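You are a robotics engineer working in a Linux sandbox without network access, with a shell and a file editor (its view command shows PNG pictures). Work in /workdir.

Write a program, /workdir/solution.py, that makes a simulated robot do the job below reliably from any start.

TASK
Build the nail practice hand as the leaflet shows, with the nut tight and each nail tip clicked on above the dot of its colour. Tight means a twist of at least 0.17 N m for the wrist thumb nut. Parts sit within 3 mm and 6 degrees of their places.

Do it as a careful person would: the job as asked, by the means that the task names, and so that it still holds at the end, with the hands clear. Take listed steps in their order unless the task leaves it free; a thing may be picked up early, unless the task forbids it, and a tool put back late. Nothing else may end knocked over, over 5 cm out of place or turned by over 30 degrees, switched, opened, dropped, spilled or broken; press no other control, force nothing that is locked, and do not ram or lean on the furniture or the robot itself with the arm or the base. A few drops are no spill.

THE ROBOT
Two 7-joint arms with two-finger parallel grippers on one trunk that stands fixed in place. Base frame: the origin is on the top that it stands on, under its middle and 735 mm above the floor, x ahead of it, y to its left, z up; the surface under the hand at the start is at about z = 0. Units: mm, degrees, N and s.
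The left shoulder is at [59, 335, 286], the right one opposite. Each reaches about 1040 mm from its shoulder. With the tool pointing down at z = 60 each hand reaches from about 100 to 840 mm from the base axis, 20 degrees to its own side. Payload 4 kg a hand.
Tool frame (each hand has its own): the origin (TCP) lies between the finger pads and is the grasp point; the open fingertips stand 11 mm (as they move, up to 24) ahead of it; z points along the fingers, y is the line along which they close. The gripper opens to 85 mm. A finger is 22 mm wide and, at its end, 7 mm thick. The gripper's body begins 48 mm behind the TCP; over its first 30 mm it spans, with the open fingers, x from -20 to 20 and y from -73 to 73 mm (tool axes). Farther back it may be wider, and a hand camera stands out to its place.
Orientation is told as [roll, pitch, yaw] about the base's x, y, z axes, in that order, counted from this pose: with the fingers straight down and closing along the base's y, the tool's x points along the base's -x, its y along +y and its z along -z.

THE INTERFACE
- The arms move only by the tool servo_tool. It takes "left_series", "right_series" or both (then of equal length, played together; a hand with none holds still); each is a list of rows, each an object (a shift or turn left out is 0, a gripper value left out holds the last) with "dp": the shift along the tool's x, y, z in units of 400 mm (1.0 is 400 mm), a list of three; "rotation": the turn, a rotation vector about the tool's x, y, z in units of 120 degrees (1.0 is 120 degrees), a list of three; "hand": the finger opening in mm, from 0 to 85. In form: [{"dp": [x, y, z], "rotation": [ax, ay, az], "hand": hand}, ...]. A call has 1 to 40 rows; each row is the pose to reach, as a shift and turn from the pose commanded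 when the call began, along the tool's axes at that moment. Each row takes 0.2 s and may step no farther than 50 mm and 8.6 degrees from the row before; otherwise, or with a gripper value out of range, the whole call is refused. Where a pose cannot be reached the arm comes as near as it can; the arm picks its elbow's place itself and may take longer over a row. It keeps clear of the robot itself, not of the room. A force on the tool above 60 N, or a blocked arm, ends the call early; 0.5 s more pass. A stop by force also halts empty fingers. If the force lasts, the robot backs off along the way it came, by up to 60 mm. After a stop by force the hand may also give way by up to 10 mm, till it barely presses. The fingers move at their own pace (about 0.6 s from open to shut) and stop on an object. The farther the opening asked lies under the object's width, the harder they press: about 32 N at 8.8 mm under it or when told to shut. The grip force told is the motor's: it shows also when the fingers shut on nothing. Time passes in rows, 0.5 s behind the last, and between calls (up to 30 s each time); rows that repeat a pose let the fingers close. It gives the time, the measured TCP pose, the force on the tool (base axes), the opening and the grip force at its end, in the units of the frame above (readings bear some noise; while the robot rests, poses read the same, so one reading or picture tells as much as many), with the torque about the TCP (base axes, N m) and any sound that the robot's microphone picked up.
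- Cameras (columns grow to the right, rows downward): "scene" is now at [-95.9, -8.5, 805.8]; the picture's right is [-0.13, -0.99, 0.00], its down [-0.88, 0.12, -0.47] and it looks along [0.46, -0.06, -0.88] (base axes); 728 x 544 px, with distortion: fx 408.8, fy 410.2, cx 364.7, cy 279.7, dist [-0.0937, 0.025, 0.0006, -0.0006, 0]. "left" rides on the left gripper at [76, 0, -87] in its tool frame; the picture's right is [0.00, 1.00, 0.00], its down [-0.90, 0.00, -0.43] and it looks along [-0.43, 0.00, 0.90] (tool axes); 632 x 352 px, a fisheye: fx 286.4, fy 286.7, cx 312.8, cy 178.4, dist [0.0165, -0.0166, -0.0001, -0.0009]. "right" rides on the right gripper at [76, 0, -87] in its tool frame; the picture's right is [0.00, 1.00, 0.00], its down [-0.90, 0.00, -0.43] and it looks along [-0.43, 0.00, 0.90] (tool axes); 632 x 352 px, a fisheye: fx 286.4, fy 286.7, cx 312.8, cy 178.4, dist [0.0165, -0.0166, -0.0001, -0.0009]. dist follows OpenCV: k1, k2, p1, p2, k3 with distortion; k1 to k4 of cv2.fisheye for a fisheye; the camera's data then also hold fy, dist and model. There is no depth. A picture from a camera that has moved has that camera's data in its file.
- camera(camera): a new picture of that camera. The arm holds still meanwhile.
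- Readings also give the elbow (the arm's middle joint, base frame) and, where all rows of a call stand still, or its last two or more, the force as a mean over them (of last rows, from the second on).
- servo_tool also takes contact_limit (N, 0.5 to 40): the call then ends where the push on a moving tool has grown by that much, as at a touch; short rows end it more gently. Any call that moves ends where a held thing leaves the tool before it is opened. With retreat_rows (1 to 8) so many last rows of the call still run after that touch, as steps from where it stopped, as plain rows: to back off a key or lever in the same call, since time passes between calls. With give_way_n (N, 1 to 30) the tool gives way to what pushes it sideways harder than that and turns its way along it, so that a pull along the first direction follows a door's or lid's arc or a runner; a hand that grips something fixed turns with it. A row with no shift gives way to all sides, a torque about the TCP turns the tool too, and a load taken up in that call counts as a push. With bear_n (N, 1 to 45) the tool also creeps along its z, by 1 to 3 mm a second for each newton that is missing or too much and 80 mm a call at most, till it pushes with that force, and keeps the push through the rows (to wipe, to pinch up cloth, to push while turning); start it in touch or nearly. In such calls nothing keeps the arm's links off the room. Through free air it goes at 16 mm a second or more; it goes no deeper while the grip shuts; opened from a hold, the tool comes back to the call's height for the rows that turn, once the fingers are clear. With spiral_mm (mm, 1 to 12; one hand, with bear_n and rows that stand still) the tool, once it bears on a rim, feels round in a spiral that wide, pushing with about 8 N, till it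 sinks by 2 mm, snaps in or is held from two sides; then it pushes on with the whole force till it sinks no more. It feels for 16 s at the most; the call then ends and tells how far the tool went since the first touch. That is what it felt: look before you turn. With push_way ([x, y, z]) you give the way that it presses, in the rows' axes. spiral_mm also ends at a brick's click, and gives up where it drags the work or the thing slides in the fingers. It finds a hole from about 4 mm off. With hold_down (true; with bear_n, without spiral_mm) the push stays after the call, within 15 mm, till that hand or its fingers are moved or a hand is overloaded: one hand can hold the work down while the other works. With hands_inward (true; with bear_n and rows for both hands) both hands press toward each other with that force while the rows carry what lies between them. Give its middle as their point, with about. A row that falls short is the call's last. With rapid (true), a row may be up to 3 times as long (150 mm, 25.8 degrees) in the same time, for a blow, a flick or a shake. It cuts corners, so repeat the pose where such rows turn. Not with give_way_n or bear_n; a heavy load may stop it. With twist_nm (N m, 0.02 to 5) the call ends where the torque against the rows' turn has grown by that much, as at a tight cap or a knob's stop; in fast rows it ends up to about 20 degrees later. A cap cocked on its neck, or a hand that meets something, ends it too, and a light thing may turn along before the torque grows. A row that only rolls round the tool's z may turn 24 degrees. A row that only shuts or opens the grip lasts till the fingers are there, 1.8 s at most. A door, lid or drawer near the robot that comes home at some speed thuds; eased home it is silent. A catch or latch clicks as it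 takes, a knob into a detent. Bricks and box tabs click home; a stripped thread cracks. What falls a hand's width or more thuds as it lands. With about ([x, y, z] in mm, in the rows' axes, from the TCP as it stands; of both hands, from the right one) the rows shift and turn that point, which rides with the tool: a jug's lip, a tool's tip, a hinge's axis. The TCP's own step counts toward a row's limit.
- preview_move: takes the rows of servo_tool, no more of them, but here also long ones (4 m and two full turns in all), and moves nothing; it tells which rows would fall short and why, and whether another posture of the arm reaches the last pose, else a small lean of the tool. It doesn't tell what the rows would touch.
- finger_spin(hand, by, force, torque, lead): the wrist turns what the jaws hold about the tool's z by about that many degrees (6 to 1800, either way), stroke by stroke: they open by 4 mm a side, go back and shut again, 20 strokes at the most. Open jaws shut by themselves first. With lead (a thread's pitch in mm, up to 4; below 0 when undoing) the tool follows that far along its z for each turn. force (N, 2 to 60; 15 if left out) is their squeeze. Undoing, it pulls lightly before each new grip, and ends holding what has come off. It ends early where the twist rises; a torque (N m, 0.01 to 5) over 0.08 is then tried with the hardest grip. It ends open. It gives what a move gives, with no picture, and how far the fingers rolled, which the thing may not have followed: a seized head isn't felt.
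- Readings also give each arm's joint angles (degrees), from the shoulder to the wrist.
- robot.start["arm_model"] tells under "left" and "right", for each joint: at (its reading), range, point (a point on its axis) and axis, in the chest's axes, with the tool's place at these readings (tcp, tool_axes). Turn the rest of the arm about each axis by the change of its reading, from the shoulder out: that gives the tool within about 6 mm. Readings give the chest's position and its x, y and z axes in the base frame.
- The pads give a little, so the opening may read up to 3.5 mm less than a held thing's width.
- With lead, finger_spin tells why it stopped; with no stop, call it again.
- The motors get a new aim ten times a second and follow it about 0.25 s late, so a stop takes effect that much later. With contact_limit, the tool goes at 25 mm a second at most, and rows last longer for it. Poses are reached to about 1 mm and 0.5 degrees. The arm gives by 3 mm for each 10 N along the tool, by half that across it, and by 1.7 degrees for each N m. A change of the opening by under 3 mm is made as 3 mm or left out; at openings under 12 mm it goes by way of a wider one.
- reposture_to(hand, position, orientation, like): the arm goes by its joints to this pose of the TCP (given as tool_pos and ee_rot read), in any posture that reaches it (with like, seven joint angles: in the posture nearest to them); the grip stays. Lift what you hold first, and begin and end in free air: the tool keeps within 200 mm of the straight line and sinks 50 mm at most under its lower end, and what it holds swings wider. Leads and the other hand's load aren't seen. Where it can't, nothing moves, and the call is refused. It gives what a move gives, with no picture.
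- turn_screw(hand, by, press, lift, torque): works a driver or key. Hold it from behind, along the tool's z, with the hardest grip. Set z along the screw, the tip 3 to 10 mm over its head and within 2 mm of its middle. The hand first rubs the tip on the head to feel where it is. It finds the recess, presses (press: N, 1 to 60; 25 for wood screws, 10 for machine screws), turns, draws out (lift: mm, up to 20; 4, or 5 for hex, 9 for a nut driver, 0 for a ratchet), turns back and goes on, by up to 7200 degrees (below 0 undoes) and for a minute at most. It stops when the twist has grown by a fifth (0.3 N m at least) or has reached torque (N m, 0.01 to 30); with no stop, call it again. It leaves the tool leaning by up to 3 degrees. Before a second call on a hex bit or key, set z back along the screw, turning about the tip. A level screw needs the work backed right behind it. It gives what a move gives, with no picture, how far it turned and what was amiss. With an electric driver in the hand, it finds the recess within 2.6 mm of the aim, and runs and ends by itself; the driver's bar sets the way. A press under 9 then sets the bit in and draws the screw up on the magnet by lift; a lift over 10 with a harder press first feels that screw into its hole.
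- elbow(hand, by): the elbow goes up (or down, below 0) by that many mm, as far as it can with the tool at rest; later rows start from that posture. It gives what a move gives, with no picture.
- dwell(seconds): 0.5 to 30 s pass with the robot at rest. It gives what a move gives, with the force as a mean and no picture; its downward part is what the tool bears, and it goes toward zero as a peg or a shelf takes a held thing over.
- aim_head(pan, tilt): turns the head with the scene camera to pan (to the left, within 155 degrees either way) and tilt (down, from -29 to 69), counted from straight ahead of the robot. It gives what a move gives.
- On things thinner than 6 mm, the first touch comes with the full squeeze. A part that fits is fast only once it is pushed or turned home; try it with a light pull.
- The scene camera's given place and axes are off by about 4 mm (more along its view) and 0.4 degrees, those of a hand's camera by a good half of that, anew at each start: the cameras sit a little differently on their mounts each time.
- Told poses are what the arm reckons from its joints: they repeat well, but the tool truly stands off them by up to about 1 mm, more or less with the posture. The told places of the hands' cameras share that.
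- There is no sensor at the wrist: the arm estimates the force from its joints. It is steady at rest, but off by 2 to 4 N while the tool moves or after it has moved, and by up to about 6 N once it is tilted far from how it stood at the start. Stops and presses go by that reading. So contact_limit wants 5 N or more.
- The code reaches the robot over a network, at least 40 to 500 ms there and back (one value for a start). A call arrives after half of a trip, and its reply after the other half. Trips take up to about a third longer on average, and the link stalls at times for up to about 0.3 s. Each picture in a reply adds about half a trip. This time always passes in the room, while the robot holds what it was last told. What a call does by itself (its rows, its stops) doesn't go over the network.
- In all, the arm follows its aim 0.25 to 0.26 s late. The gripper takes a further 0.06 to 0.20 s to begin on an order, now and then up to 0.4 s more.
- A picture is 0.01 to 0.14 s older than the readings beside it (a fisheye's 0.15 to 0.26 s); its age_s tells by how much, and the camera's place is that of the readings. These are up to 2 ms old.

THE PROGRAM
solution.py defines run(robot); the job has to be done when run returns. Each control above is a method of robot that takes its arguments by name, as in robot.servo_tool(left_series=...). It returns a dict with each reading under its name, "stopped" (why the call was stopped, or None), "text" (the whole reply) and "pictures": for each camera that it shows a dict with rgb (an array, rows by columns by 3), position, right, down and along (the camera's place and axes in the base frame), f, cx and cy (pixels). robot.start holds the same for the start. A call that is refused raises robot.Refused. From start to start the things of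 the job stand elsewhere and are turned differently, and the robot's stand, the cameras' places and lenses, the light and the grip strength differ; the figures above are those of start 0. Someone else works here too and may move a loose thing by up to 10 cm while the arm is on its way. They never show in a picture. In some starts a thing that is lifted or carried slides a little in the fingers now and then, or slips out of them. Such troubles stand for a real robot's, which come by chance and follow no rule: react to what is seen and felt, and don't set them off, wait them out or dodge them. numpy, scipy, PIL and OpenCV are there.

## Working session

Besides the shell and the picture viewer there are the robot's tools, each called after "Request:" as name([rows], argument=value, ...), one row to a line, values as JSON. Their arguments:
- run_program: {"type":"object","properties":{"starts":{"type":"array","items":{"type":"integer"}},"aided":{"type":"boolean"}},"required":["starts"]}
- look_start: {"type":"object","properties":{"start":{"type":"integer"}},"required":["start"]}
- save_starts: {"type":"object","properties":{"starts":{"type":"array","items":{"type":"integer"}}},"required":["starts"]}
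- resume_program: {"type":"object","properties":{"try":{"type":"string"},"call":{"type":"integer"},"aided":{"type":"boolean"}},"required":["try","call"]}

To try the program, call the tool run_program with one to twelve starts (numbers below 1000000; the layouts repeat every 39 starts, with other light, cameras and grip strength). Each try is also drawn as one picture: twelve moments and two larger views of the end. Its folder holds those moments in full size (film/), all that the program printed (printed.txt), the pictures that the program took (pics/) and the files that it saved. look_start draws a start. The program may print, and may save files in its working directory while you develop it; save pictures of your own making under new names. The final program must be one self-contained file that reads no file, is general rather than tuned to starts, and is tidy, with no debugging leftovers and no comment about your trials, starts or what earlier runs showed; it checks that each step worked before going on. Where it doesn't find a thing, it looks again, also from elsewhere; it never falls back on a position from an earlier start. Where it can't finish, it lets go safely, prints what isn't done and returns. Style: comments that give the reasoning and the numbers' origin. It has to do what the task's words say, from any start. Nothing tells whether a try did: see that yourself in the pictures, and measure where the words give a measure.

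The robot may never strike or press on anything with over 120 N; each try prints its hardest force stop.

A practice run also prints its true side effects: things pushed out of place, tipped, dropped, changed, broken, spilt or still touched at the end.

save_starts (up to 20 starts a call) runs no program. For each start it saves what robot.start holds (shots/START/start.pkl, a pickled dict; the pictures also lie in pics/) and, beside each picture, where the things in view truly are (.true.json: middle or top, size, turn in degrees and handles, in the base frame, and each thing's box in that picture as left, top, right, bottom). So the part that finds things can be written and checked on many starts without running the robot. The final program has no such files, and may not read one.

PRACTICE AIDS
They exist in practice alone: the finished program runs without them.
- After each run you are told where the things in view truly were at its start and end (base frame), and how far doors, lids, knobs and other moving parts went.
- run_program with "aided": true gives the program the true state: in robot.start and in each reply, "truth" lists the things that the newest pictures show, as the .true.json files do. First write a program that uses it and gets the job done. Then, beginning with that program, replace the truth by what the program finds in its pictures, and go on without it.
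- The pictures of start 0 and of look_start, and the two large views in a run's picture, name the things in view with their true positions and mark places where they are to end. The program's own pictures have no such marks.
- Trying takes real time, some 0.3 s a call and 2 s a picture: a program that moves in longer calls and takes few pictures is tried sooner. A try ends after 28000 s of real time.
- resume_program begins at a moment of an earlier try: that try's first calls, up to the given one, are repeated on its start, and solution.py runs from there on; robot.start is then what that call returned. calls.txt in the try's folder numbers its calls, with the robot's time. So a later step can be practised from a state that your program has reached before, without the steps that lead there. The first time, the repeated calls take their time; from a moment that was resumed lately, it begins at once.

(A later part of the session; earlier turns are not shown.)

```bash
cd /workdir; cat src/25_parts.py src/30_find.py
```

```text
# --------------------------------------------------------------------------
# The kit, as measured in calibrated pictures. Each frame has its origin under the part's middle;
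# fingers and nail tips point along -y.
# --------------------------------------------------------------------------
SKIN, HOLE, WHITE = (1.07, -0.43, -0.43), (-0.3, -0.1, 0.0), (-0.4, 0.0, 0.7)
DARK, GREEN = (-0.1, -0.3, -0.1), (-0.6, 1.0, -0.4)

HAND_OUTLINE = np.array([
    (22.4, 53.1), (10.3, 59.2), (-13.8, 59.4), (-21.6, 57.6), (-29.7, 50.9), (-33.8, 42.2), (-38.6, 28.9),
    (-46.5, 0.0), (-48.6, -25.2), (-48.5, -41.2), (-44.7, -46.9), (-39.7, -50.0), (-19.8, -56.2), (7.3, -59.6),
    (30.4, -54.8), (36.8, -48.6), (44.0, -28.5), (50.5, -2.0), (48.6, 9.0), (39.9, 26.8), (30.1, 42.7)])
BLOCK_OUTLINE = np.vstack([HAND_OUTLINE[:8], [(-48.9, -26.0), (27.4, -26.0), (27.4, 47.2)]])
PIN_HOLES = np.array([(-8.05, -6.7), (-4.05, 33.3)])  # in palm and back alike; the second takes the stud
LEDGE, BLOCK_TOP, BACK_TOP = 10.0, 22.4, 9.0  # the fingers lie on the palm's ledge, the back on its block
PEG_TOP, RING_TOP, NAIL_BED, TENON_TOP = 22.5, 10.0, 9.0, 12.0
RING_FROM_END, TENON_FROM_END, SOCKET = 8.2, 12.6, 4.0  # the socket lies off the tip's middle, to its blunt end

FINGER_SIZES = {"thumb": (71.0, 21.7), "finger": (89.1, 17.6), "long finger": (103.1, 17.8),
                "little finger": (75.0, 15.4)}
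# From the thumb to the little finger: kind, peg on the palm, direction, dot on the rest.
DIGITS = [("thumb", (39.2, 0.0), 55.9, (85.7, 6.8)), ("finger", (27.2, -45.2), 20.9, (46.7, -81.4)),
          ("long finger", (6.0, -49.2), 5.9, (4.6, -104.7)), ("finger", (-16.2, -46.1), -9.1, (-42.1, -87.1)),
          ("little finger", (-38.3, -39.1), -26.1, (-83.0, -59.6))]
HUES = {"red": 359.0, "pink": 339.0, "purple": 278.0, "teal": 175.0}  # and white, which has none
TIPS = [f"{colour} tip" for colour in (*HUES, "white")]

REST_SIZE, REST_TOP, GUIDE_TOP, STUD_TOP = (196.0, 232.0), 14.0, 47.0, 62.0
PALM_ON_REST = flat(-11.9, 46.35, REST_TOP)
TRAY_SIZE, TRAY_FLOOR, TRAY_RIM = (280.0, 240.0), 4.0, 9.0

# The leaflet stands like an easel. Its print, in brightness 0 to 9, in squares of 20 mm from the top down:
LEAFLET_PRINT = """777777777777777999998 899757998778998799987 998999999999999999897 832369766897677986787
                   511268555785557866667 643487656887669866688 899978888999999988888 899757999999999856558
                   999999888996555525328 985799676673324635328 777887555875438622217 877778887999999622337"""
LEAFLET_FOOT, LEAFLET_SLOPE, LEAFLET_TOP = -96.0, 0.64, 265.0


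def ring_of(kind):
    return np.array([0.0, FINGER_SIZES[kind][0] / 2 - RING_FROM_END, 0.0])


def tenon_of(kind):
    return np.array([0.0, TENON_FROM_END - FINGER_SIZES[kind][0] / 2, 0.0])


def finger_shape(kind):
    length, width = FINGER_SIZES[kind]
    ring, tenon, end = ring_of(kind)[1], tenon_of(kind)[1], -length / 2

    def section(y, breadth, height):
        return [(side * across * breadth / 2, y, up * height) for side in (1, -1)
                for across, up in ((0.87, 0.0), (1.0, 0.57), (0.68, 0.85), (0.25, 1.0))]

    knuckles = ring - 16.0 - 0.1 * length, ring + 37.8 - 0.85 * length
    return [Solid(prism(circle(0, ring, 0, 9.2), 0, RING_TOP), SKIN),
            Solid(section(ring - 6, 11.5 + 0.2 * width, 10.7) + section(knuckles[0], width, 16.6)
                  + section(knuckles[1], width, 16.6), SKIN),
            Solid(section(knuckles[1], width, 10.0) + section(end + 7, 0.87 * width, 10.0)
                  + section(end + 2, 0.7 * width, 9.0) + section(end, 0.43 * width, 6.3), SKIN),
            Solid(circle(0, ring, RING_TOP, 3.3), HOLE, 2.0),
            Solid(prism(oblong(0, tenon, 5.1, 8.1), NAIL_BED, TENON_TOP), WHITE, 2.0)]


def tip_shape():
    """An egg, blunt toward the knuckle, with upright sides under a dome."""
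    half = [(1.3, 12.2), (3.4, 11.5), (5.2, 9.65), (6.6, 6.1), (7.1, 1.0), (6.55, -4.05), (5.3, -8.1),
            (3.85, -10.65), (1.65, -12.2)]
    return [Solid([(side * x * across, y * along, z) for x, y in half for side in (1, -1) for across, along, z in
                   ((0.98, 0.98, 0.0), (1.0, 1.0, 4.8), (0.8, 0.88, 6.6), (0.3, 0.5, 8.0))], OWN)]


def rest_shape():
    solids = [Solid(prism(oblong(0, 0, *REST_SIZE, 16), 0, REST_TOP), DARK, 0.5)]
    solids += [Solid(circle(*dot, REST_TOP, 5.0), OWN, 2.0) for *_, dot in DIGITS]
    for kind, _, direction, dot in DIGITS:  # a cradle with two cheeks lies 21 mm short of each dot
        cradle = prism(oblong(0, 21, FINGER_SIZES[kind][1] + 7, 14), REST_TOP, REST_TOP + LEDGE + 6)
        solids.append(Solid(flat(*dot, 0, direction).out(cradle)))
    return solids + [Solid(PALM_ON_REST.out(prism(circle(*hole, 0, 3.0, 8), 0, top - REST_TOP)))
                     for hole, top in zip(PIN_HOLES, (GUIDE_TOP, STUD_TOP))]


def rim_shape():
    width, length = TRAY_SIZE
    bars = [oblong(side * (width / 2 - 2.5), 0, 5, length - 12) for side in (1, -1)]
    bars += [oblong(0, side * (length / 2 - 2.5), width - 12, 5) for side in (1, -1)]
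    bars += [circle(a * (width / 2 - 8), b * (length / 2 - 8), 0, 6, 8) for a in (1, -1) for b in (1, -1)]
    return [Solid(prism(bar, 0, TRAY_RIM)) for bar in bars]


SHAPES = {
    "rest": rest_shape(),
    "rim": rim_shape(),
    **{kind: [Solid(prism(oblong(0, 0, *TRAY_SIZE, 12), 0, TRAY_RIM), tint)]
       for kind, tint in (("green tray", GREEN), ("grey tray", DARK))},
    "leaflet": [Solid([(x, y, z) for x in (-210, 210) for y, z in (
        (LEAFLET_FOOT, 0), (LEAFLET_FOOT + LEAFLET_SLOPE * LEAFLET_TOP, LEAFLET_TOP), (100, LEAFLET_TOP), (100, 0))])],
    "palm": [Solid(prism(HAND_OUTLINE, 0, LEDGE), SKIN), Solid(prism(BLOCK_OUTLINE, 0, BLOCK_TOP), SKIN),
             *(Solid(circle(*hole, BLOCK_TOP, 3.3), HOLE, 2.0) for hole in PIN_HOLES),
             *(Solid(np.vstack([prism(circle(*peg, 0, 2.85, 12), LEDGE, PEG_TOP - 1.5),
                                circle(*peg, PEG_TOP, 1.9, 12)]), WHITE) for _, peg, *_ in DIGITS)],
    "back": [Solid(prism(HAND_OUTLINE, 0, BACK_TOP), SKIN),
             *(Solid(circle(*hole, BACK_TOP, 3.3), HOLE, 2.0) for hole in PIN_HOLES)],
    "nut": [Solid(prism(circle(0, 0, 0, 12.2), 0, 14.0), DARK), Solid(circle(0, 0, 14.0, 3.15), HOLE, 2.0)],
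    **{kind: finger_shape(kind) for kind in FINGER_SIZES},
    **{kind: tip_shape() for kind in TIPS},
}


@dataclass(eq=False)
class Part:
    kind: str
    pose: Pose  # of a loose part in the base frame, of a built one in the rest's, of a held one in the tool's


def points_of(kind):
    return np.vstack([solid.points for solid in SHAPES[kind]])


# --------------------------------------------------------------------------
# Finding things in a picture without knowing where they are
# --------------------------------------------------------------------------
WORK_AREA = np.array([450.0, 100.0, 0.0]), 1400.0  # middle and side of a square that holds all the arms reach


def balanced(view):
    """The view's colours with the light's cast taken out: the table top is grey."""
    rgb = view.rgb[view.shown]
    level = rgb.mean(1, keepdims=True)
    grey = (np.ptp(rgb, axis=1) < 0.16 * level[:, 0]) & (level[:, 0] > 90) & (level[:, 0] < 248)
    return view.rgb / (np.median(rgb[grey] / level[grey], 0) if grey.sum() > 200 else 1.0)


def hue_and_chroma(rgb):
    red, green, blue = np.moveaxis(np.asarray(rgb, float), -1, 0)
    a, b = red - (green + blue) / 2, 0.866 * (green - blue)
    return np.degrees(np.arctan2(b, a)) % 360, np.hypot(a, b)


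def find_slabs(view, size, inside):
    """Poses of rectangles that have an edge along their sides and `inside` true within; likeliest first."""
    shade = view.blurred(np.log(view.rgb + 20), 1.5)
    middle, best, turn = (np.array(view.shown.shape) - 1) / 2, -np.ones(view.shown.shape), np.zeros(view.shown.shape)
    width, length = np.round(np.array(size) / view.step).astype(int)
    for yaw in range(0, 180, 4):
        spin = cv2.getRotationMatrix2D(tuple(middle), yaw, 1.0)
        turned, filled, shown = (cv2.warpAffine(np.float32(image), spin, view.shown.shape, borderMode=border)
                                 for image, border in ((shade, cv2.BORDER_REPLICATE), (inside, 0), (view.shown, 0)))
        sides = []
        for axis, span, window in ((1, width, (3, int(0.85 * length))), (0, length, (int(0.85 * width), 3))):
            # A tenth in brightness from cell to cell is a full edge; what is hidden counts as a third of one.
            edge = np.minimum(np.abs(np.gradient(turned, axis=axis)).max(2) / 0.1, 1)
            edge = cv2.blur(ndimage.maximum_filter1d(edge, 3, axis) * shown + 0.3 * (1 - shown), window)
            sides += [np.roll(edge, span // 2, axis), np.roll(edge, -(span // 2), axis)]
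        box = int(0.9 * width), int(0.9 * length)
        score = np.prod(sides, 0) ** 0.25 * cv2.blur(filled * shown, box) / np.maximum(cv2.blur(shown, box), 0.6)
        score = cv2.warpAffine(score, spin, view.shown.shape, flags=cv2.WARP_INVERSE_MAP + cv2.INTER_LINEAR)
        turn[score > best], best = yaw, np.maximum(score, best)
    rows, columns = np.nonzero((best == ndimage.maximum_filter(best, int(min(width, length)))) & (best > 0.2))
    return [flat(*view.place((columns[k], rows[k]))[:2], 0, turn[rows[k], columns[k]])
            for k in np.argsort(-best[rows, columns])[:3]]


def level_spread(shift, height=0.5, turn=5.0):
    """For `fit`: a thing that lies level."""
    return [shift, shift, height, 0.05, 0.05, turn]


def find_rest(picture, centre, size):
    """The rest is the dark slab; its dots tell which way round it lies."""
    view = TopView(picture, (*centre[:2], 10.0), size, 3.0)
    level = view.rgb.mean(2)
    dark = (level < 0.8 * np.percentile(level[view.shown], 75)) & (hue_and_chroma(balanced(view))[1] < 30)
    skin = is_skin(balanced(view))  # what is built on it so far
    fits = [fit([picture], SHAPES["rest"], slab * flat(0, 0, 0, turn), level_spread(6), reach=9)
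            for slab in find_slabs(view, REST_SIZE, dark + 0.6 * skin) for turn in (0, 180)]
    return max(fits, key=lambda found: found.match * found.seen ** 0.3, default=Fit(flat(*centre)))


def find_trays(picture, rest):
    """The green and the grey tray, for their floors and rims matter to the jaws."""
    view = TopView(picture, WORK_AREA[0] + 6 * UP, WORK_AREA[1], 3.0)
    hue, chroma = hue_and_chroma(balanced(view))
    free = box_distance(rest.into(view.place(np.indices(hue.shape).T))[..., :2], (-98, -116), (98, 116)) > 0
    trays = []
    for kind, inside in (("green tray", (chroma > 12) & (hue > 70) & (hue < 160)),
                         ("grey tray", (chroma < 12) & (view.rgb.mean(2) > 60) & (view.rgb.mean(2) < 200) & free)):
        for slab in find_slabs(view, TRAY_SIZE, inside)[:1]:
            trays.append(Part(kind, fit([picture], SHAPES[kind], slab, level_spread(5), reach=8).pose))
    return trays


def find_leaflet(picture):
    """(likeness, pose): the print is laid over the picture for every place and turn."""
    shades = np.array([[int(digit) for digit in row] for row in LEAFLET_PRINT.split()], float)
    shades = (shades - shades.mean()) / shades.std()
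    heights = 240.0 - 20.0 * np.arange(len(shades))
    views = [TopView(picture, WORK_AREA[0] + z * UP, WORK_AREA[1] + 400, 5.0) for z in heights]
    layers = [view.blurred(view.rgb.mean(2), 7.0) for view in views]
    best = (0.0, None)
    margin, count = 56, len(layers[0])  # the print reaches 280 mm from its middle at the most
    for yaw in range(0, 360, 4):
        product = total = squares = 0.0
        for row, layer, z in zip(shades, layers, heights):
            for shade, x in zip(row, range(-200, 201, 20)):
                a, b, _ = np.round(turn_z(yaw) @ (x, LEAFLET_FOOT + LEAFLET_SLOPE * z, 0) / 5.0).astype(int) + margin
                patch = layer[b:b + count - 2 * margin:2, a:a + count - 2 * margin:2]
                product, total, squares = product + shade * patch, total + patch, squares + patch ** 2
        likeness = product / shades.size / np.sqrt(squares / shades.size - (total / shades.size) ** 2 + 50)
        row, column = np.unravel_index(likeness.argmax(), likeness.shape)
        if likeness[row, column] > best[0]:
            best = likeness[row, column], flat(*views[0].place(2 * np.array([column, row]) + margin)[:2], 0, yaw)
    return best


def is_skin(rgb):
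    hue, chroma = hue_and_chroma(rgb)
    return (chroma > 20) & (hue > 8) & (hue < 66)


def colour_name(rgb):
    hue, chroma = hue_and_chroma(rgb)
    gaps = {name: abs(wrap(hue - HUES[name])) for name in HUES}
    return min(gaps, key=gaps.get) if chroma > 22 and min(gaps.values()) < 20 else "white"


def blobs(view, mask, least, most):
    """(middle, direction of the long axis, length, width, cells) of each patch of `least` to `most` mm2."""
    mask = ndimage.binary_opening(mask & view.shown, iterations=1 if view.step > 1.2 else 2)
    labels, _ = ndimage.label(mask)
    for k, window in enumerate(ndimage.find_objects(labels)):
        cells = np.argwhere(ndimage.binary_fill_holes(labels[window] == k + 1)) + (window[0].start, window[1].start)
        if least < len(cells) * view.step ** 2 < most:
            points = view.place(cells[:, ::-1])
            axes = np.linalg.eigh(np.cov(points[:, :2].T))[1]
            width, length = np.ptp(points[:, :2] @ axes, axis=0) + view.step
            yield points.mean(0), bearing(axes[:, 1]), length, width, tuple(cells.T)


def guess_parts(view):
    """For each patch of a part's colour and size: its middle and the (kind, turn) it might be."""
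    rgb = balanced(view)
    hue, chroma = hue_and_chroma(view.blurred(rgb, 0.8))
    level = view.blurred(rgb.mean(2), 0.8)
    window = 2 * int(22 / view.step) + 1

    def against_ground(image):
        return image - cv2.medianBlur(np.uint8(np.clip(image, 0, 255)), window)

    for middle, axis, length, width, _ in blobs(view, is_skin(view.blurred(rgb, 0.8)), 700, 15000):
        if width > 70 and length < 150:
            yield middle, [(kind, axis + turn + way) for kind in ("palm", "back")
                           for way in (90, -90) for turn in (-20, 0, 20)]
        elif width < 40:
            yield middle, [(kind, axis + way) for kind, size in FINGER_SIZES.items()
                           for way in (90, -90) if abs(length - size[0] - 2) < 14]
    # The white tip is cream: warmer than the table even where it is no brighter.
    pale = view.blurred(against_ground(level) + 1.5 * against_ground(rgb[..., 0] - rgb[..., 2] + 128), 1.2)
    masks = [(chroma > 22) & (np.abs(wrap(hue - middle)) < half) for middle, half in ((342, 26), (282, 32), (178, 22))]
    masks.append((pale > np.maximum(0.45 * ndimage.maximum_filter(pale, window // 2), 7)) & (chroma < 38))
    for mask in masks:
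        for middle, axis, length, width, cells in blobs(view, mask, 110, 560):
            kind = colour_name(np.median(rgb[cells], 0)) + " tip"
            if length < 38 and (mask is masks[-1]) == (kind == "white tip"):
                yield middle, [(kind, axis + 90), (kind, axis - 90)]
    ground = level - against_ground(level)
    for middle, _, length, width, _ in blobs(view, (level < 0.62 * ground) & (chroma < 35) & (ground > 90), 300, 1100):
        if length < 45:
            yield middle, [("nut", 0.0)]


def merit(found):
    """Which of two fits to the same patch is the better: mirror images differ only in their scatter."""
    return found.match - found.scatter


def on_bare_ground(view, rgb, kind, pose):
    """Whether table, tray or rest lies round the part, not the wood or print that has the same colours."""
    points = np.vstack([solid.points for solid in SHAPES[kind]])
    cells = view.cell(pose.out(circle(0, 0, 0, 1) * (np.abs(points).max(0) + 12)))
    rows, columns = np.clip(np.round(cells[:, ::-1]).astype(int), 0, len(rgb) - 1).T
    hue, chroma = hue_and_chroma(rgb[rows, columns])
    return np.mean(((chroma < 16) | ((hue > 70) & (hue < 190))) & (rgb[rows, columns].mean(1) > 45)) > 0.65


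def find_parts(picture, centre, size, ground):
    """All (kind, fit) in a square; `ground` gives the height of what a point lies over."""
    view = TopView(picture, (*centre[:2], 10.0), size, np.clip(0.8 * picture.scale_at(centre), 1.0, 1.6))
    rgb, found = balanced(view), []
    for middle, guesses in guess_parts(view):
        place = (*middle[:2], ground(middle))
        fits = [(kind, fit([picture], SHAPES[kind], flat(*place, yaw), level_spread(6, turn=15),
                           reach=9 if kind in ("palm", "back") else 5)) for kind, yaw in guesses]
        for kind, best in sorted(fits, key=lambda pair: -merit(pair[1]))[:1]:
            if best.seen > 0.7 and best.match > 0.5 and on_bare_ground(view, rgb, kind, best.pose):
                found.append((kind, best))
    return found
```

```bash
cd /workdir; cat src/40_arm.py src/50_cell.py src/60_grips.py
```

```text
# --------------------------------------------------------------------------
# The arms: reach, clearance and moves
# --------------------------------------------------------------------------
SIDES = {"left": 1, "right": -1}
SHOULDER = np.array([60.0, 330.0, 285.7])  # the left one; these lengths are those of arm_model
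UPPER_ARM, FOREARM, WRIST_TO_TCP = 420.8, 314.3, 309.5
JOINT_RANGE = np.array([175, 126, 175, 145, 175, 117, 175])
# Shoulder to wrist: the elbow's stops allow 243 to 735 mm; the rest is room for corrections.
NEAREST, FARTHEST = 256.0, 724.0
SWIVELS = np.arange(-45.0, 61.0, 7.5)  # of the elbow round the shoulder-wrist line, outward from on top
CAMERA_ON_TOOL = np.array([76.0, 0.0, -87.0])
JAW_WIDTH, JAW_THICK, WIDE_OPEN = 22.0, 7.0, 85.0
SIDE_LIMIT = 790.0  # no part of an arm goes farther sideways: a wall may stand at the table's end
FURNITURE_TOP = 330.0  # a counter beside the table, with what stands on it


def fingertip_reach(opening):
    """How far the fingertips stand ahead of the TCP (measured by touching the table)."""
    return np.interp(opening, [0, 15, 25, 40, 60, 74, 85], [24.0, 24.0, 23.6, 22.3, 18.5, 14.6, 10.6])


def jaw_points(opening):
    """Points all over the lower parts of both jaws."""
    tip = fingertip_reach(opening)
    return np.array([(x, side * (opening / 2 + depth * (JAW_THICK + 0.15 * up + 0.8 * max(up - 39, 0))), tip - up)
                     for x in np.linspace(-JAW_WIDTH / 2, JAW_WIDTH / 2, 7) for side in (1, -1)
                     for depth in (0, 0.5, 1) for up in (0, 4, 9, 15, 22, 30, 39, 48, 57)])


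def gripper_balls(opening):
    """Balls (x, y, z, radius) that cover the gripper behind its pads, its cameras and the wrist."""
    y = opening / 2 + 10
    return np.array([(0, y, -15, 17), (0, -y, -15, 17), (0, 50, -58, 25), (0, -50, -58, 25),
                     (0, 46, -90, 24), (0, -46, -90, 24), (0, 0, -100, 42), (-38, 0, -140, 26),
                     (82, 0, -105, 27), (65, 25, -155, 35), (65, -25, -155, 35),
                     (0, 0, -170, 50), (0, 0, -235, 50), (0, 0, -300, 52)], float)


def shoulder_of(side):
    return SHOULDER * (1, SIDES[side], 1)


def wrist_of(tool):
    return tool.p - WRIST_TO_TCP * tool.R[:, 2]


def best_posture(side, tool):
    """(discomfort, joint angles, elbow) of the easiest posture for a tool pose, or None.

    The links' small sideways offsets are left out, which is good to a degree or two.
    """
    sign, shoulder, wrist = SIDES[side], shoulder_of(side), wrist_of(tool)
    span = np.linalg.norm(wrist - shoulder)
    if not NEAREST <= span <= FARTHEST:
        return None
    axis = (wrist - shoulder) / span
    along = (UPPER_ARM ** 2 - FOREARM ** 2 + span ** 2) / (2 * span)
    # An upper arm that passes the vertical leaves the shoulder's joints half a turn round.
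    outward = np.degrees(np.arccos(axis[2]) - np.arccos(along / UPPER_ARM))
    if outward < 4:
        return None
    top = UP - axis[2] * axis
    top /= np.linalg.norm(top) + 1e-9
    swivel = np.radians(SWIVELS)[:, None]
    elbows = shoulder + along * axis + np.sqrt(UPPER_ARM ** 2 - along ** 2) * (
        np.cos(swivel) * top + np.sin(swivel) * sign * np.cross(top, axis))
    # Each pair of joints points the next link; the later links are then told in that link's axes.
    links = np.stack([elbows - shoulder, wrist - elbows, np.tile(tool.R[:, 2], (len(elbows), 1)),
                      np.tile(-tool.R[:, 0], (len(elbows), 1))])
    joints = []
    for k in range(3):
        x, y, z = links[..., 0], links[..., 1], links[..., 2]
        swing, bend = np.arctan2(y[k], x[k]), np.arctan2(np.hypot(x[k], y[k]), z[k])
        if k == 2:  # a nearly straight wrist bends the other way rather than swing half round
            other_way = (np.abs(swing) > np.pi / 2) & (bend < np.radians(45))
            swing, bend = np.where(other_way, swing - np.sign(swing) * np.pi, swing), np.where(other_way, -bend, bend)
        x, y = np.cos(swing) * x + np.sin(swing) * y, np.cos(swing) * y - np.sin(swing) * x
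        links = np.stack([np.cos(bend) * x - np.sin(bend) * z, y, np.cos(bend) * z + np.sin(bend) * x], -1)
        joints += [swing * (sign if k else -sign), bend]
    joints.append(sign * np.arctan2(links[3, :, 1], links[3, :, 0]))
    joints = np.degrees(joints).T
    room = JOINT_RANGE - np.abs(joints)
    cost = (np.abs(SWIVELS - 12) / 15 + np.maximum(25 - room[:, [0, 2, 4, 6]], 0).sum(1) / 5
            + np.maximum(10 - room[:, 5], 0) / 2 + np.maximum(15 - np.abs(joints[:, 5]), 0) / 8)
    cost[room[:, [0, 1, 2, 4, 5, 6]].min(1) < 4] = np.inf
    k = np.argmin(cost)
    if np.isinf(cost[k]):
        return None
    return cost[k] + (max(span - 690, 0) + max(290 - span, 0)) / 10 + max(14 - outward, 0) / 4, joints[k], elbows[k]


class Arm:
    """One arm.

    Rows count from the commanded pose, which is never told, and each move ends some 0.25 mm off it
    at random. So `aim` keeps a reckoning of it that leans on the readings only bit by bit.
    """

    def __init__(self, cell, side):
        self.cell, self.robot, self.side = cell, cell.robot, side
        self.aim = self.pose
        self.mount = np.zeros(6)  # the hand camera's true place and turn against the told ones
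        self.calibrated, self.held = False, None

    def reading(self, name):
        return np.array(self.cell.readings[f"{self.side}_{name}"], float)

    @property
    def pose(self):
        turn = Rotation.from_euler("xyz", self.reading("ee_rot"), degrees=True).as_matrix()
        return Pose(self.reading("tool_pos"), turn @ FINGERS_DOWN)

    @property
    def opening(self):
        return float(self.reading("opening"))

    def discomfort(self, tool, opening=WIDE_OPEN, margin=8.0):
        """How awkward a pose is; infinite where it is out of reach or too near something."""
        posture = best_posture(self.side, tool)
        if posture is None:
            return np.inf
        cost, _, elbow = posture
        wrist, shoulder = wrist_of(tool), shoulder_of(self.side)
        hand = gripper_balls(opening)
        links = [wrist + (elbow - wrist) * k / 4 for k in (1, 2, 3, 4)]
        links += [elbow + (shoulder - elbow) * k / 5 for k in (1, 2, 3)]
        centres = np.vstack([tool.out(hand[:, :3]), links])
        gaps = self.cell.distance_to_obstacles(centres, self.side) - np.r_[hand[:, 3], [52.0] * len(links)]
        own_base = post_distance(centres[:len(hand)], shoulder[:2], 52.0, shoulder[2] + 50) - hand[:, 3]
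        gap = min(gaps.min(), own_base.min())
        return np.inf if gap < margin else cost + max(30 - gap, 0) / 10

    def follow(self, poses, opening=None, pressing=False, **options):
        """Go through the poses, one row each. Gives the reason for a stop, or None."""
        rows = []
        for pose in poses:
            step = self.aim.inverse() * pose
            rows.append({"dp": list(step.p / 400.0),
                         "rotation": list(Rotation.from_matrix(step.R).as_rotvec(degrees=True) / 120.0)})
            if opening is not None:
                rows[-1]["hand"] = float(opening)
        stopped = self.cell.call("servo_tool", **{f"{self.side}_series": rows}, **options)["stopped"]
        off = poses[-1].step_to(self.pose)
        if stopped or "bear_n" in options or "give_way_n" in options:
            self.aim = self.pose
        elif pressing:  # the arm gives way, so the reading says nothing of the aim
            self.aim = poses[-1]
        else:
            fell_short = np.linalg.norm(off[:3]) > 2.5 or np.linalg.norm(off[3:]) > 1.5
            self.aim = poses[-1].nudged(off if fell_short else 0.35 * off)
        return stopped

    def line(self, goal, step=40.0, rest=0, **options):
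        """A straight move in rows of at most `step` mm and 7 degrees, then `rest` rows of standing still."""
        start = self.aim
        way = start.step_to(goal)
        count = int(np.clip(np.ceil(max(np.linalg.norm(way[:3]) / step, np.linalg.norm(way[3:]) / 7)), 1, 40 - rest))
        return self.follow([start.nudged(way * (k + 1) / count) for k in range(count)] + [goal] * rest, **options)

    def command(self, name, **arguments):
        """Any other control that moves this arm."""
        reply = self.cell.call(name, hand=self.side, **arguments)
        self.aim = self.pose
        return reply

    def set_jaws(self, opening):
        if abs(self.opening - opening) > 1.5:
            self.follow([self.aim] * 3, opening=opening, pressing=True)

    def hanging(self, opening):
        """How far the jaws, or what they hold, reach under the TCP."""
        lowest = self.aim.out(jaw_points(opening))[:, 2].min()
        if self.held:
            lowest = min(lowest, (self.aim * self.held.pose).out(points_of(self.held.kind))[:, 2].min())
        return self.aim.p[2] - lowest

    def route(self, goal, opening):
        """Rows to the goal that lead up, across and down again, as low as is safe; None if there are none."""
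        start, posture = self.aim, best_posture(self.side, goal)
        if posture is None:
            return None
        shoulder = shoulder_of(self.side)
        (heading0, lean0), (heading1, lean1) = heading_and_lean(start), heading_and_lean(goal)
        wrist0, wrist1 = wrist_of(start) - shoulder, wrist_of(goal) - shoulder
        swing = wrap(bearing(wrist1) - bearing(wrist0))
        # The last joint can't turn right round, so it decides which way the hand turns.
        turn = swing - SIDES[self.side] * (posture[1][6] - self.reading("joint angles")[6])
        turn += wrap(heading1 - heading0 - turn)
        count = int(max(np.linalg.norm(goal.p - start.p) / 30, abs(turn) / 6.5 + abs(lean1 - lean0) / 6.5)) + 1
        radii, hanging = (np.linalg.norm(wrist0[:2]), np.linalg.norm(wrist1[:2])), self.hanging(opening)
        for lift, arc, bulge in itertools.product((0, 20, 40, 60, 90, 130, 190, 260), (False, True), (0, 60, -60, 150)):
            if bulge and not arc:
                continue
            floor = min(start.p[2], goal.p[2]) + lift
            z0, z1 = max(start.p[2], floor), max(goal.p[2], floor)
            across = []
            for s in np.linspace(0, 1, count + 1):
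                pose = tool_pose(start.p + s * (goal.p - start.p), heading0 + s * turn, lean0 + s * (lean1 - lean0))
                if arc:  # the wrist circles round the shoulder, which keeps it within reach
                    radius = radii[0] + s * (radii[1] - radii[0]) + bulge * np.sin(np.pi * s)
                    pose.p = shoulder + radius * toward(bearing(wrist0) + s * swing) + WRIST_TO_TCP * pose.R[:, 2]
                pose.p[2] = z0 + s * (z1 - z0)
                across.append(pose)
            if self.cell.passes_over(across, hanging) and all(
                    np.isfinite(self.discomfort(pose, opening, margin=5.0)) for pose in across[1:]):
                corners = [start] + across + [goal]
                rows = []
                for a, b in zip(corners, corners[1:]):
                    way = a.step_to(b)
                    parts = int(np.ceil(max(np.linalg.norm(way[:3]) / 40, np.linalg.norm(way[3:]) / 8) - 0.01))
                    rows += [a.nudged(way * (k + 1) / parts) for k in range(parts)]
                return rows
        return None

    def travel(self, goal, opening=None):
        """Go anywhere."""
        rows = self.route(goal, self.opening if opening is None else opening)
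        if rows is not None:
            for k in range(0, len(rows), 20):
                stopped = self.follow(rows[k:k + 20], opening=opening)
                if stopped:
                    raise Trouble(f"the {self.side} arm was stopped on its way: {stopped}")
                if np.linalg.norm(self.pose.p - rows[k:k + 20][-1].p) > 8:
                    break
        way = self.pose.step_to(goal)
        cramped = (JOINT_RANGE - np.abs(self.reading("joint angles")))[[0, 2, 4, 5, 6]].min() < 4
        if cramped or np.linalg.norm(way[:3]) > 8 or np.linalg.norm(way[3:]) > 3:
            self.swing_to(goal)
            if opening is not None:
                self.set_jaws(opening)
        elif np.linalg.norm(way[:3]) > 2 or np.linalg.norm(way[3:]) > 1:
            self.line(goal)
        self.raise_elbow()

    def raise_elbow(self):
        """The elbow drifts round the shoulder-wrist line as the hand turns; bring it back on top."""
        shoulder = shoulder_of(self.side)
        axis = wrist_of(self.pose) - shoulder
        axis /= np.linalg.norm(axis)
        out = self.reading("elbow") - shoulder
        out -= (out @ axis) * axis
        highest = np.linalg.norm(out) * np.hypot(axis[0], axis[1])
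        if out[2] < np.cos(np.radians(50)) * highest:
            goal = self.aim
            print("elbow", self.side, self.reading("joint angles"))  # DEV
            self.command("elbow", by=0.95 * highest - out[2])
            print("  ->", self.reading("joint angles"))  # DEV
            self.line(goal)

    def swing_to(self, goal):
        """Change the posture by the joints, high enough that the tool's dip of 50 mm meets nothing."""
        print("swing", self.side, self.pose.p, goal.p, self.reading("joint angles"))  # DEV
        self.line(self.pose.raised(max(170 - self.pose.p[2], 0)))
        above = goal.raised(max(170 - goal.p[2], 0))
        posture = best_posture(self.side, above) or best_posture(self.side, goal)
        angles = Rotation.from_matrix(goal.R @ FINGERS_DOWN).as_euler("xyz", degrees=True)
        like = {} if posture is None else {"like": list(posture[1])}
        self.command("reposture_to", position=list(above.p), orientation=list(angles), **like)
        self.line(goal)
        if np.linalg.norm(self.pose.p - goal.p) > 8:
            raise Trouble(f"the {self.side} arm can't get to {goal.p.round()}")

    def park(self):
        """Stand high, out to its own side: clear of the other arm and of the head's view."""
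        outward = 30.0 * SIDES[self.side]
        place = shoulder_of(self.side) + 450 * toward(outward)
        goal = tool_pose((place[0], place[1], 430.0), outward - 90.0 * SIDES[self.side])
        if np.linalg.norm(self.pose.p - goal.p) > 20:
            self.travel(goal)


# --------------------------------------------------------------------------
# What is known about the table
# --------------------------------------------------------------------------
def outside(pose, size, points):
    """How far points lie outside a slab, seen from above."""
    return box_distance(pose.into(points)[..., :2], -np.array(size) / 2, np.array(size) / 2)


class Cell:
    def __init__(self, robot):
        self.robot, self.readings = robot, robot.start
        self.arms = [Arm(self, side) for side in SIDES]
        self.leaflet = self.rest = self.bounds = None
        self.trays, self.loose, self.built = [], [], []

    def call(self, name, **arguments):
        self.readings = getattr(self.robot, name)(**arguments)
        return self.readings

    def other_than(self, arm):
        return self.arms[arm is self.arms[0]]

    def things(self, but=None):
        """(pose, solids) of all that lies on the table."""
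        things = [(tray.pose, SHAPES["rim"]) for tray in self.trays]
        things += [(part.pose, SHAPES[part.kind]) for part in self.loose if part is not but]
        things += [(self.rest * part.pose, SHAPES[part.kind]) for part in self.built if part is not but]
        return things if but == "rest" else things + [(self.rest, SHAPES["rest"])]

    def ground(self, point):
        if outside(self.rest, REST_SIZE, point) < 0:
            return REST_TOP
        return TRAY_FLOOR if any(outside(tray.pose, TRAY_SIZE, point) < 0 for tray in self.trays) else 0.0

    def mark_bounds(self):
        """Furniture stands round the table. The room near the kit and the shoulders is known to be free."""
        slabs = [self.rest] + [tray.pose for tray in self.trays]
        corners = [pose.out(prism(oblong(0, 0, *TRAY_SIZE)[::5], 0, 0)) for pose in slabs]
        spots = [circle(*p, 220, 8) for p in np.vstack(corners + [part.pose.p for part in self.loose])]
        spots += [circle(*shoulder_of(side), 90, 8) for side in SIDES]
        self.bounds = ConvexHull(np.vstack(spots)[:, :2]).equations

    def distance_to_obstacles(self, points, side):
        """For the arm's bulk: table, walls, the head's mast, the other arm's post, leaflet and furniture."""
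        distances = [points[:, 2] + 8, SIDE_LIMIT - np.abs(points[:, 1]), post_distance(points, (0, 0), 53, 62),
                     box_distance(points, (-60, -28, 60), (79, 28, 114)),
                     box_distance(points, (-150, -25, 100), (15, 25, 900)),
                     post_distance(points, shoulder_of(side)[:2] * (1, -1), 75, 760)]
        if self.leaflet is not None:
            distances.append(SHAPES["leaflet"][0].distance(self.leaflet.into(points)))
        if self.bounds is not None:
            beyond = (points[:, :2] @ self.bounds[:, :2].T + self.bounds[:, 2]).max(1)
            distances.append(np.maximum(-beyond, points[:, 2] - FURNITURE_TOP))
        return np.min(distances, 0)

    def passes_over(self, poses, hanging):
        """Whether jaws and load, which reach `hanging` mm under the TCP, clear the parts and the rest's stud."""
        places = np.array([pose.p for pose in poses])
        tops = STUD_TOP if self.rest is None else np.where(
            outside(self.rest, REST_SIZE, places) < 90, STUD_TOP, TRAY_FLOOR + PEG_TOP)
        return np.all(places[:, 2] - hanging > tops + 5)

    def gap(self, points, but=None):
        """The least distance of the points from anything on the table, up to 10 mm."""
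        least = 10.0
        for pose, solids in self.things(but):
            local = pose.into(points)
            low, high = local.min(0) - least, local.max(0) + least
            for solid in solids:
                if solid.planes is not None and (solid.low < high).all() and (solid.high > low).all():
                    least = min(least, solid.distance(local).min())
        return least

    def photo(self, arm):
        data = self.robot.camera(camera=arm.side)["pictures"][arm.side]
        blinds = [(arm.pose, jaw_solids(arm.opening)), (self.leaflet, SHAPES["leaflet"])]
        return Picture(data, arm.mount, blinds)

    def measure(self, pictures, kind, guess, spread, reach=4.0, but=None, **options):
        """Fit a shape, leaving out of the pictures what other things hide."""
        near = [(pose, solids) for pose, solids in self.things(but) if np.linalg.norm(pose.p - guess.p) < 260]
        return fit([picture.behind(near) for picture in pictures], SHAPES[kind], guess, spread, reach, **options)

    def go(self, arm, tool, opening=None):
        """Travel, with the other arm out of the way, and come to rest."""
        self.other_than(arm).park()
        arm.travel(tool, opening)
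        arm.line(tool, rest=1)

    def viewpoint(self, arm, point, distance, headings):
        """(cost, tool pose) that shows the point from as straight above as the arm manages."""
        best = np.inf, None
        for heading, slant, off_tool in itertools.product(headings, (0, 15, -15, 30, 45, 55), (12, 25)):
            # The line of sight slants out from the vertical, and lies `off_tool` degrees off the tool's z.
            tool = tool_pose((0, 0, 0), heading, slant + off_tool)
            sight = np.sin(np.radians(slant)) * toward(heading) - np.cos(np.radians(slant)) * UP
            tool = tool.shifted(point - distance * sight - tool.out(CAMERA_ON_TOOL))
            cost = abs(slant) / 5 + abs(wrap(heading - heading_and_lean(arm.aim)[0])) / 120
            if tool.p[2] > 65 and cost < best[0]:
                best = min(best, (cost + arm.discomfort(tool), tool), key=lambda pair: pair[0])
        return best

    def calibrate(self, arm):
        """Find how the hand camera sits: the rest has to come out at one place from all round."""
        outward, views = bearing(self.rest.p - shoulder_of(arm.side)), []
        for turn in (-110, -40, 40, 110):
            tool = self.viewpoint(arm, self.rest.out((0, -25, REST_TOP)), 215, outward + turn + np.array([0, -15, 15]))[1]
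            if tool is not None:
                self.go(arm, tool, WIDE_OPEN)
                views.append(self.check_rest([self.photo(arm)], slack=25))
        sets = [found.edges[0] for found in views if np.linalg.norm(found.pose.p - self.rest.p) < 12]
        if len(sets) < 2:
            raise Trouble(f"too few views of the rest to calibrate the {arm.side} camera")
        solids = SHAPES["rest"]
        weights = np.concatenate([edges.weights * [0.3 if k == 0 else 1 for k in edges.pieces] for edges in sets])
        level = flat(*self.rest.p[:2], 0, self.rest.yaw)

        def misses(x):  # the mounts are off by about 2 mm and 0.2 degrees; each posture by 0.4 mm
            posture, found = x[9:].reshape(-1, 3), []
            for edges, shift in zip(sets, posture):
                edges.picture.remount(x[:6])
                found.append(edges.misses(level.nudged(np.r_[x[6:8], 0, 0, 0, x[8]]).shifted(shift)))
            return np.r_[np.concatenate(found) * np.sqrt(weights) / 0.5, x[:3] / 2, x[3:6] / 0.2, x[9:] / 0.4]

        x = least_squares(misses, np.zeros(9 + 3 * len(sets)), loss="soft_l1", diff_step=None, x_scale=0.1).x
        arm.mount, arm.calibrated = x[:6], True
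        self.rest = level.nudged(np.r_[x[6:8], 0, 0, 0, x[8]])
        print("mount", arm.side, x.round(2))  # DEV

    def check_rest(self, pictures, slack=6.0):
        """Measure the rest, and look for it anew if it isn't where it was."""
        found = self.measure(pictures, "rest", self.rest, level_spread(slack, height=2.0), reach=slack / 3 + 4, but="rest")
        if found.match < 0.55:
            guess = find_rest(pictures[0].behind(self.things("rest")), self.rest.p, 560.0).pose
            found = self.measure(pictures, "rest", guess, level_spread(6, height=2.0), reach=6, but="rest")
            if found.match < 0.55:
                raise Trouble("the rest is not to be seen where it was")
        self.rest = flat(*found.pose.p[:2], 0, found.pose.yaw)
        return found


# --------------------------------------------------------------------------
# Ways to hold the parts
# --------------------------------------------------------------------------
@dataclass
class Grip:
    spot: tuple  # between the jaws, in the part's frame
    across: float  # direction in which the jaws close
    width: float
    low: float  # the jaws touch from this height over the part's underside ...
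    high: float  # ... up to this one
    lean: float  # the most that the tool may lean
    cost: float = 0.0
    mounts: bool = True  # else the jaws would be in the way on the rest

    def tool(self, heading, lean):
        """The tool in the part's frame, with the touching piece of the pads centred on the spot."""
        tool = tool_pose((0, 0, 0), self.across + heading, lean)
        pad = tool.out([(x, 0, fingertip_reach(self.width) - z) for x in range(-11, 12, 2) for z in range(0, 30, 2)])
        rise = self.low - pad[:, 2].min()
        middle = pad[pad[:, 2] + rise <= self.high].mean(0)
        return tool.shifted((self.spot[0] - middle[0], self.spot[1] - middle[1], rise))


def finger_grips(kind):
    """Between the palm and the cradle; a higher hold clears the tray's rim."""
    length, width = FINGER_SIZES[kind]
    y = ring_of(kind)[1] - 0.45 * length
    return [Grip((0, y), 0, width, 3.0, 13.0, 40), Grip((0, y), 0, width, 6.5, 13.0, 20, cost=4),
            *(Grip((0, y + shift), 0, width, 3.0, 9.0, 40, cost=3, mounts=False) for shift in (-14, 14))]


GRIPS = {
    "palm": [Grip((-10.2, -16.5), 0, 75.5, LEDGE + 2, BLOCK_TOP, 30)],  # the block, in front of the thumb's peg
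    "back": [Grip((-1.5, 45.0), 6, 72.0, 1.3, BACK_TOP, 30)],  # only the wrist end fits between the jaws
    "nut": [Grip((0, 0), across, 24.5, 3.0, 14.0, 60) for across in range(0, 180, 15)],
    **{kind: finger_grips(kind) for kind in FINGER_SIZES},
    **{kind: [Grip((0, 1.0), 0, 14.3, 1.3, 5.5, 30), Grip((0, 0), 90, 24.4, 1.3, 5.5, 30, cost=6, mounts=False)]
       for kind in TIPS},
}
LEANS = (0, 10, -10, 20, -20, 30, -30, 40, 50, 60)


@dataclass
class Hold:
    arm: Arm
    grip: Grip
    tool: Pose  # in the part's frame
    cost: float


def jaw_room(cell, part, tool, grip, plays):
    """The widest of the openings `grip.width + play` at which the jaws stand clear of other things, or None."""
    for play in plays:
        opening = min(grip.width + play, WIDE_OPEN)
        if cell.gap(tool.out(np.vstack([jaw_points(opening), jaw_points(grip.width)])), but=part) > 1.0:
            return opening
    return None


def holds_at(cell, part, pose, holds=None):
    """Of the given holds, or of all, those that an arm can take or leave with the part at this pose."""
    if holds is None:
        holds = [Hold(arm, grip, grip.tool(heading, lean), grip.cost + abs(lean) / 5)
                 for grip in GRIPS[part.kind] for heading in (90, -90) for lean in LEANS if abs(lean) <= grip.lean
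                 for arm in cell.arms]
    usable = []
    for hold in holds:
        tool, opening = pose * hold.tool, min(hold.grip.width + 12, WIDE_OPEN)
        cost = hold.arm.discomfort(tool, opening)
        if np.isfinite(cost):
            cost = max(cost, hold.arm.discomfort(tool.raised(45), opening))
        if np.isfinite(cost) and jaw_room(cell, part, tool, hold.grip, (6,)):
            usable.append(replace(hold, cost=hold.cost + cost))
    return sorted(usable, key=lambda hold: hold.cost)
```

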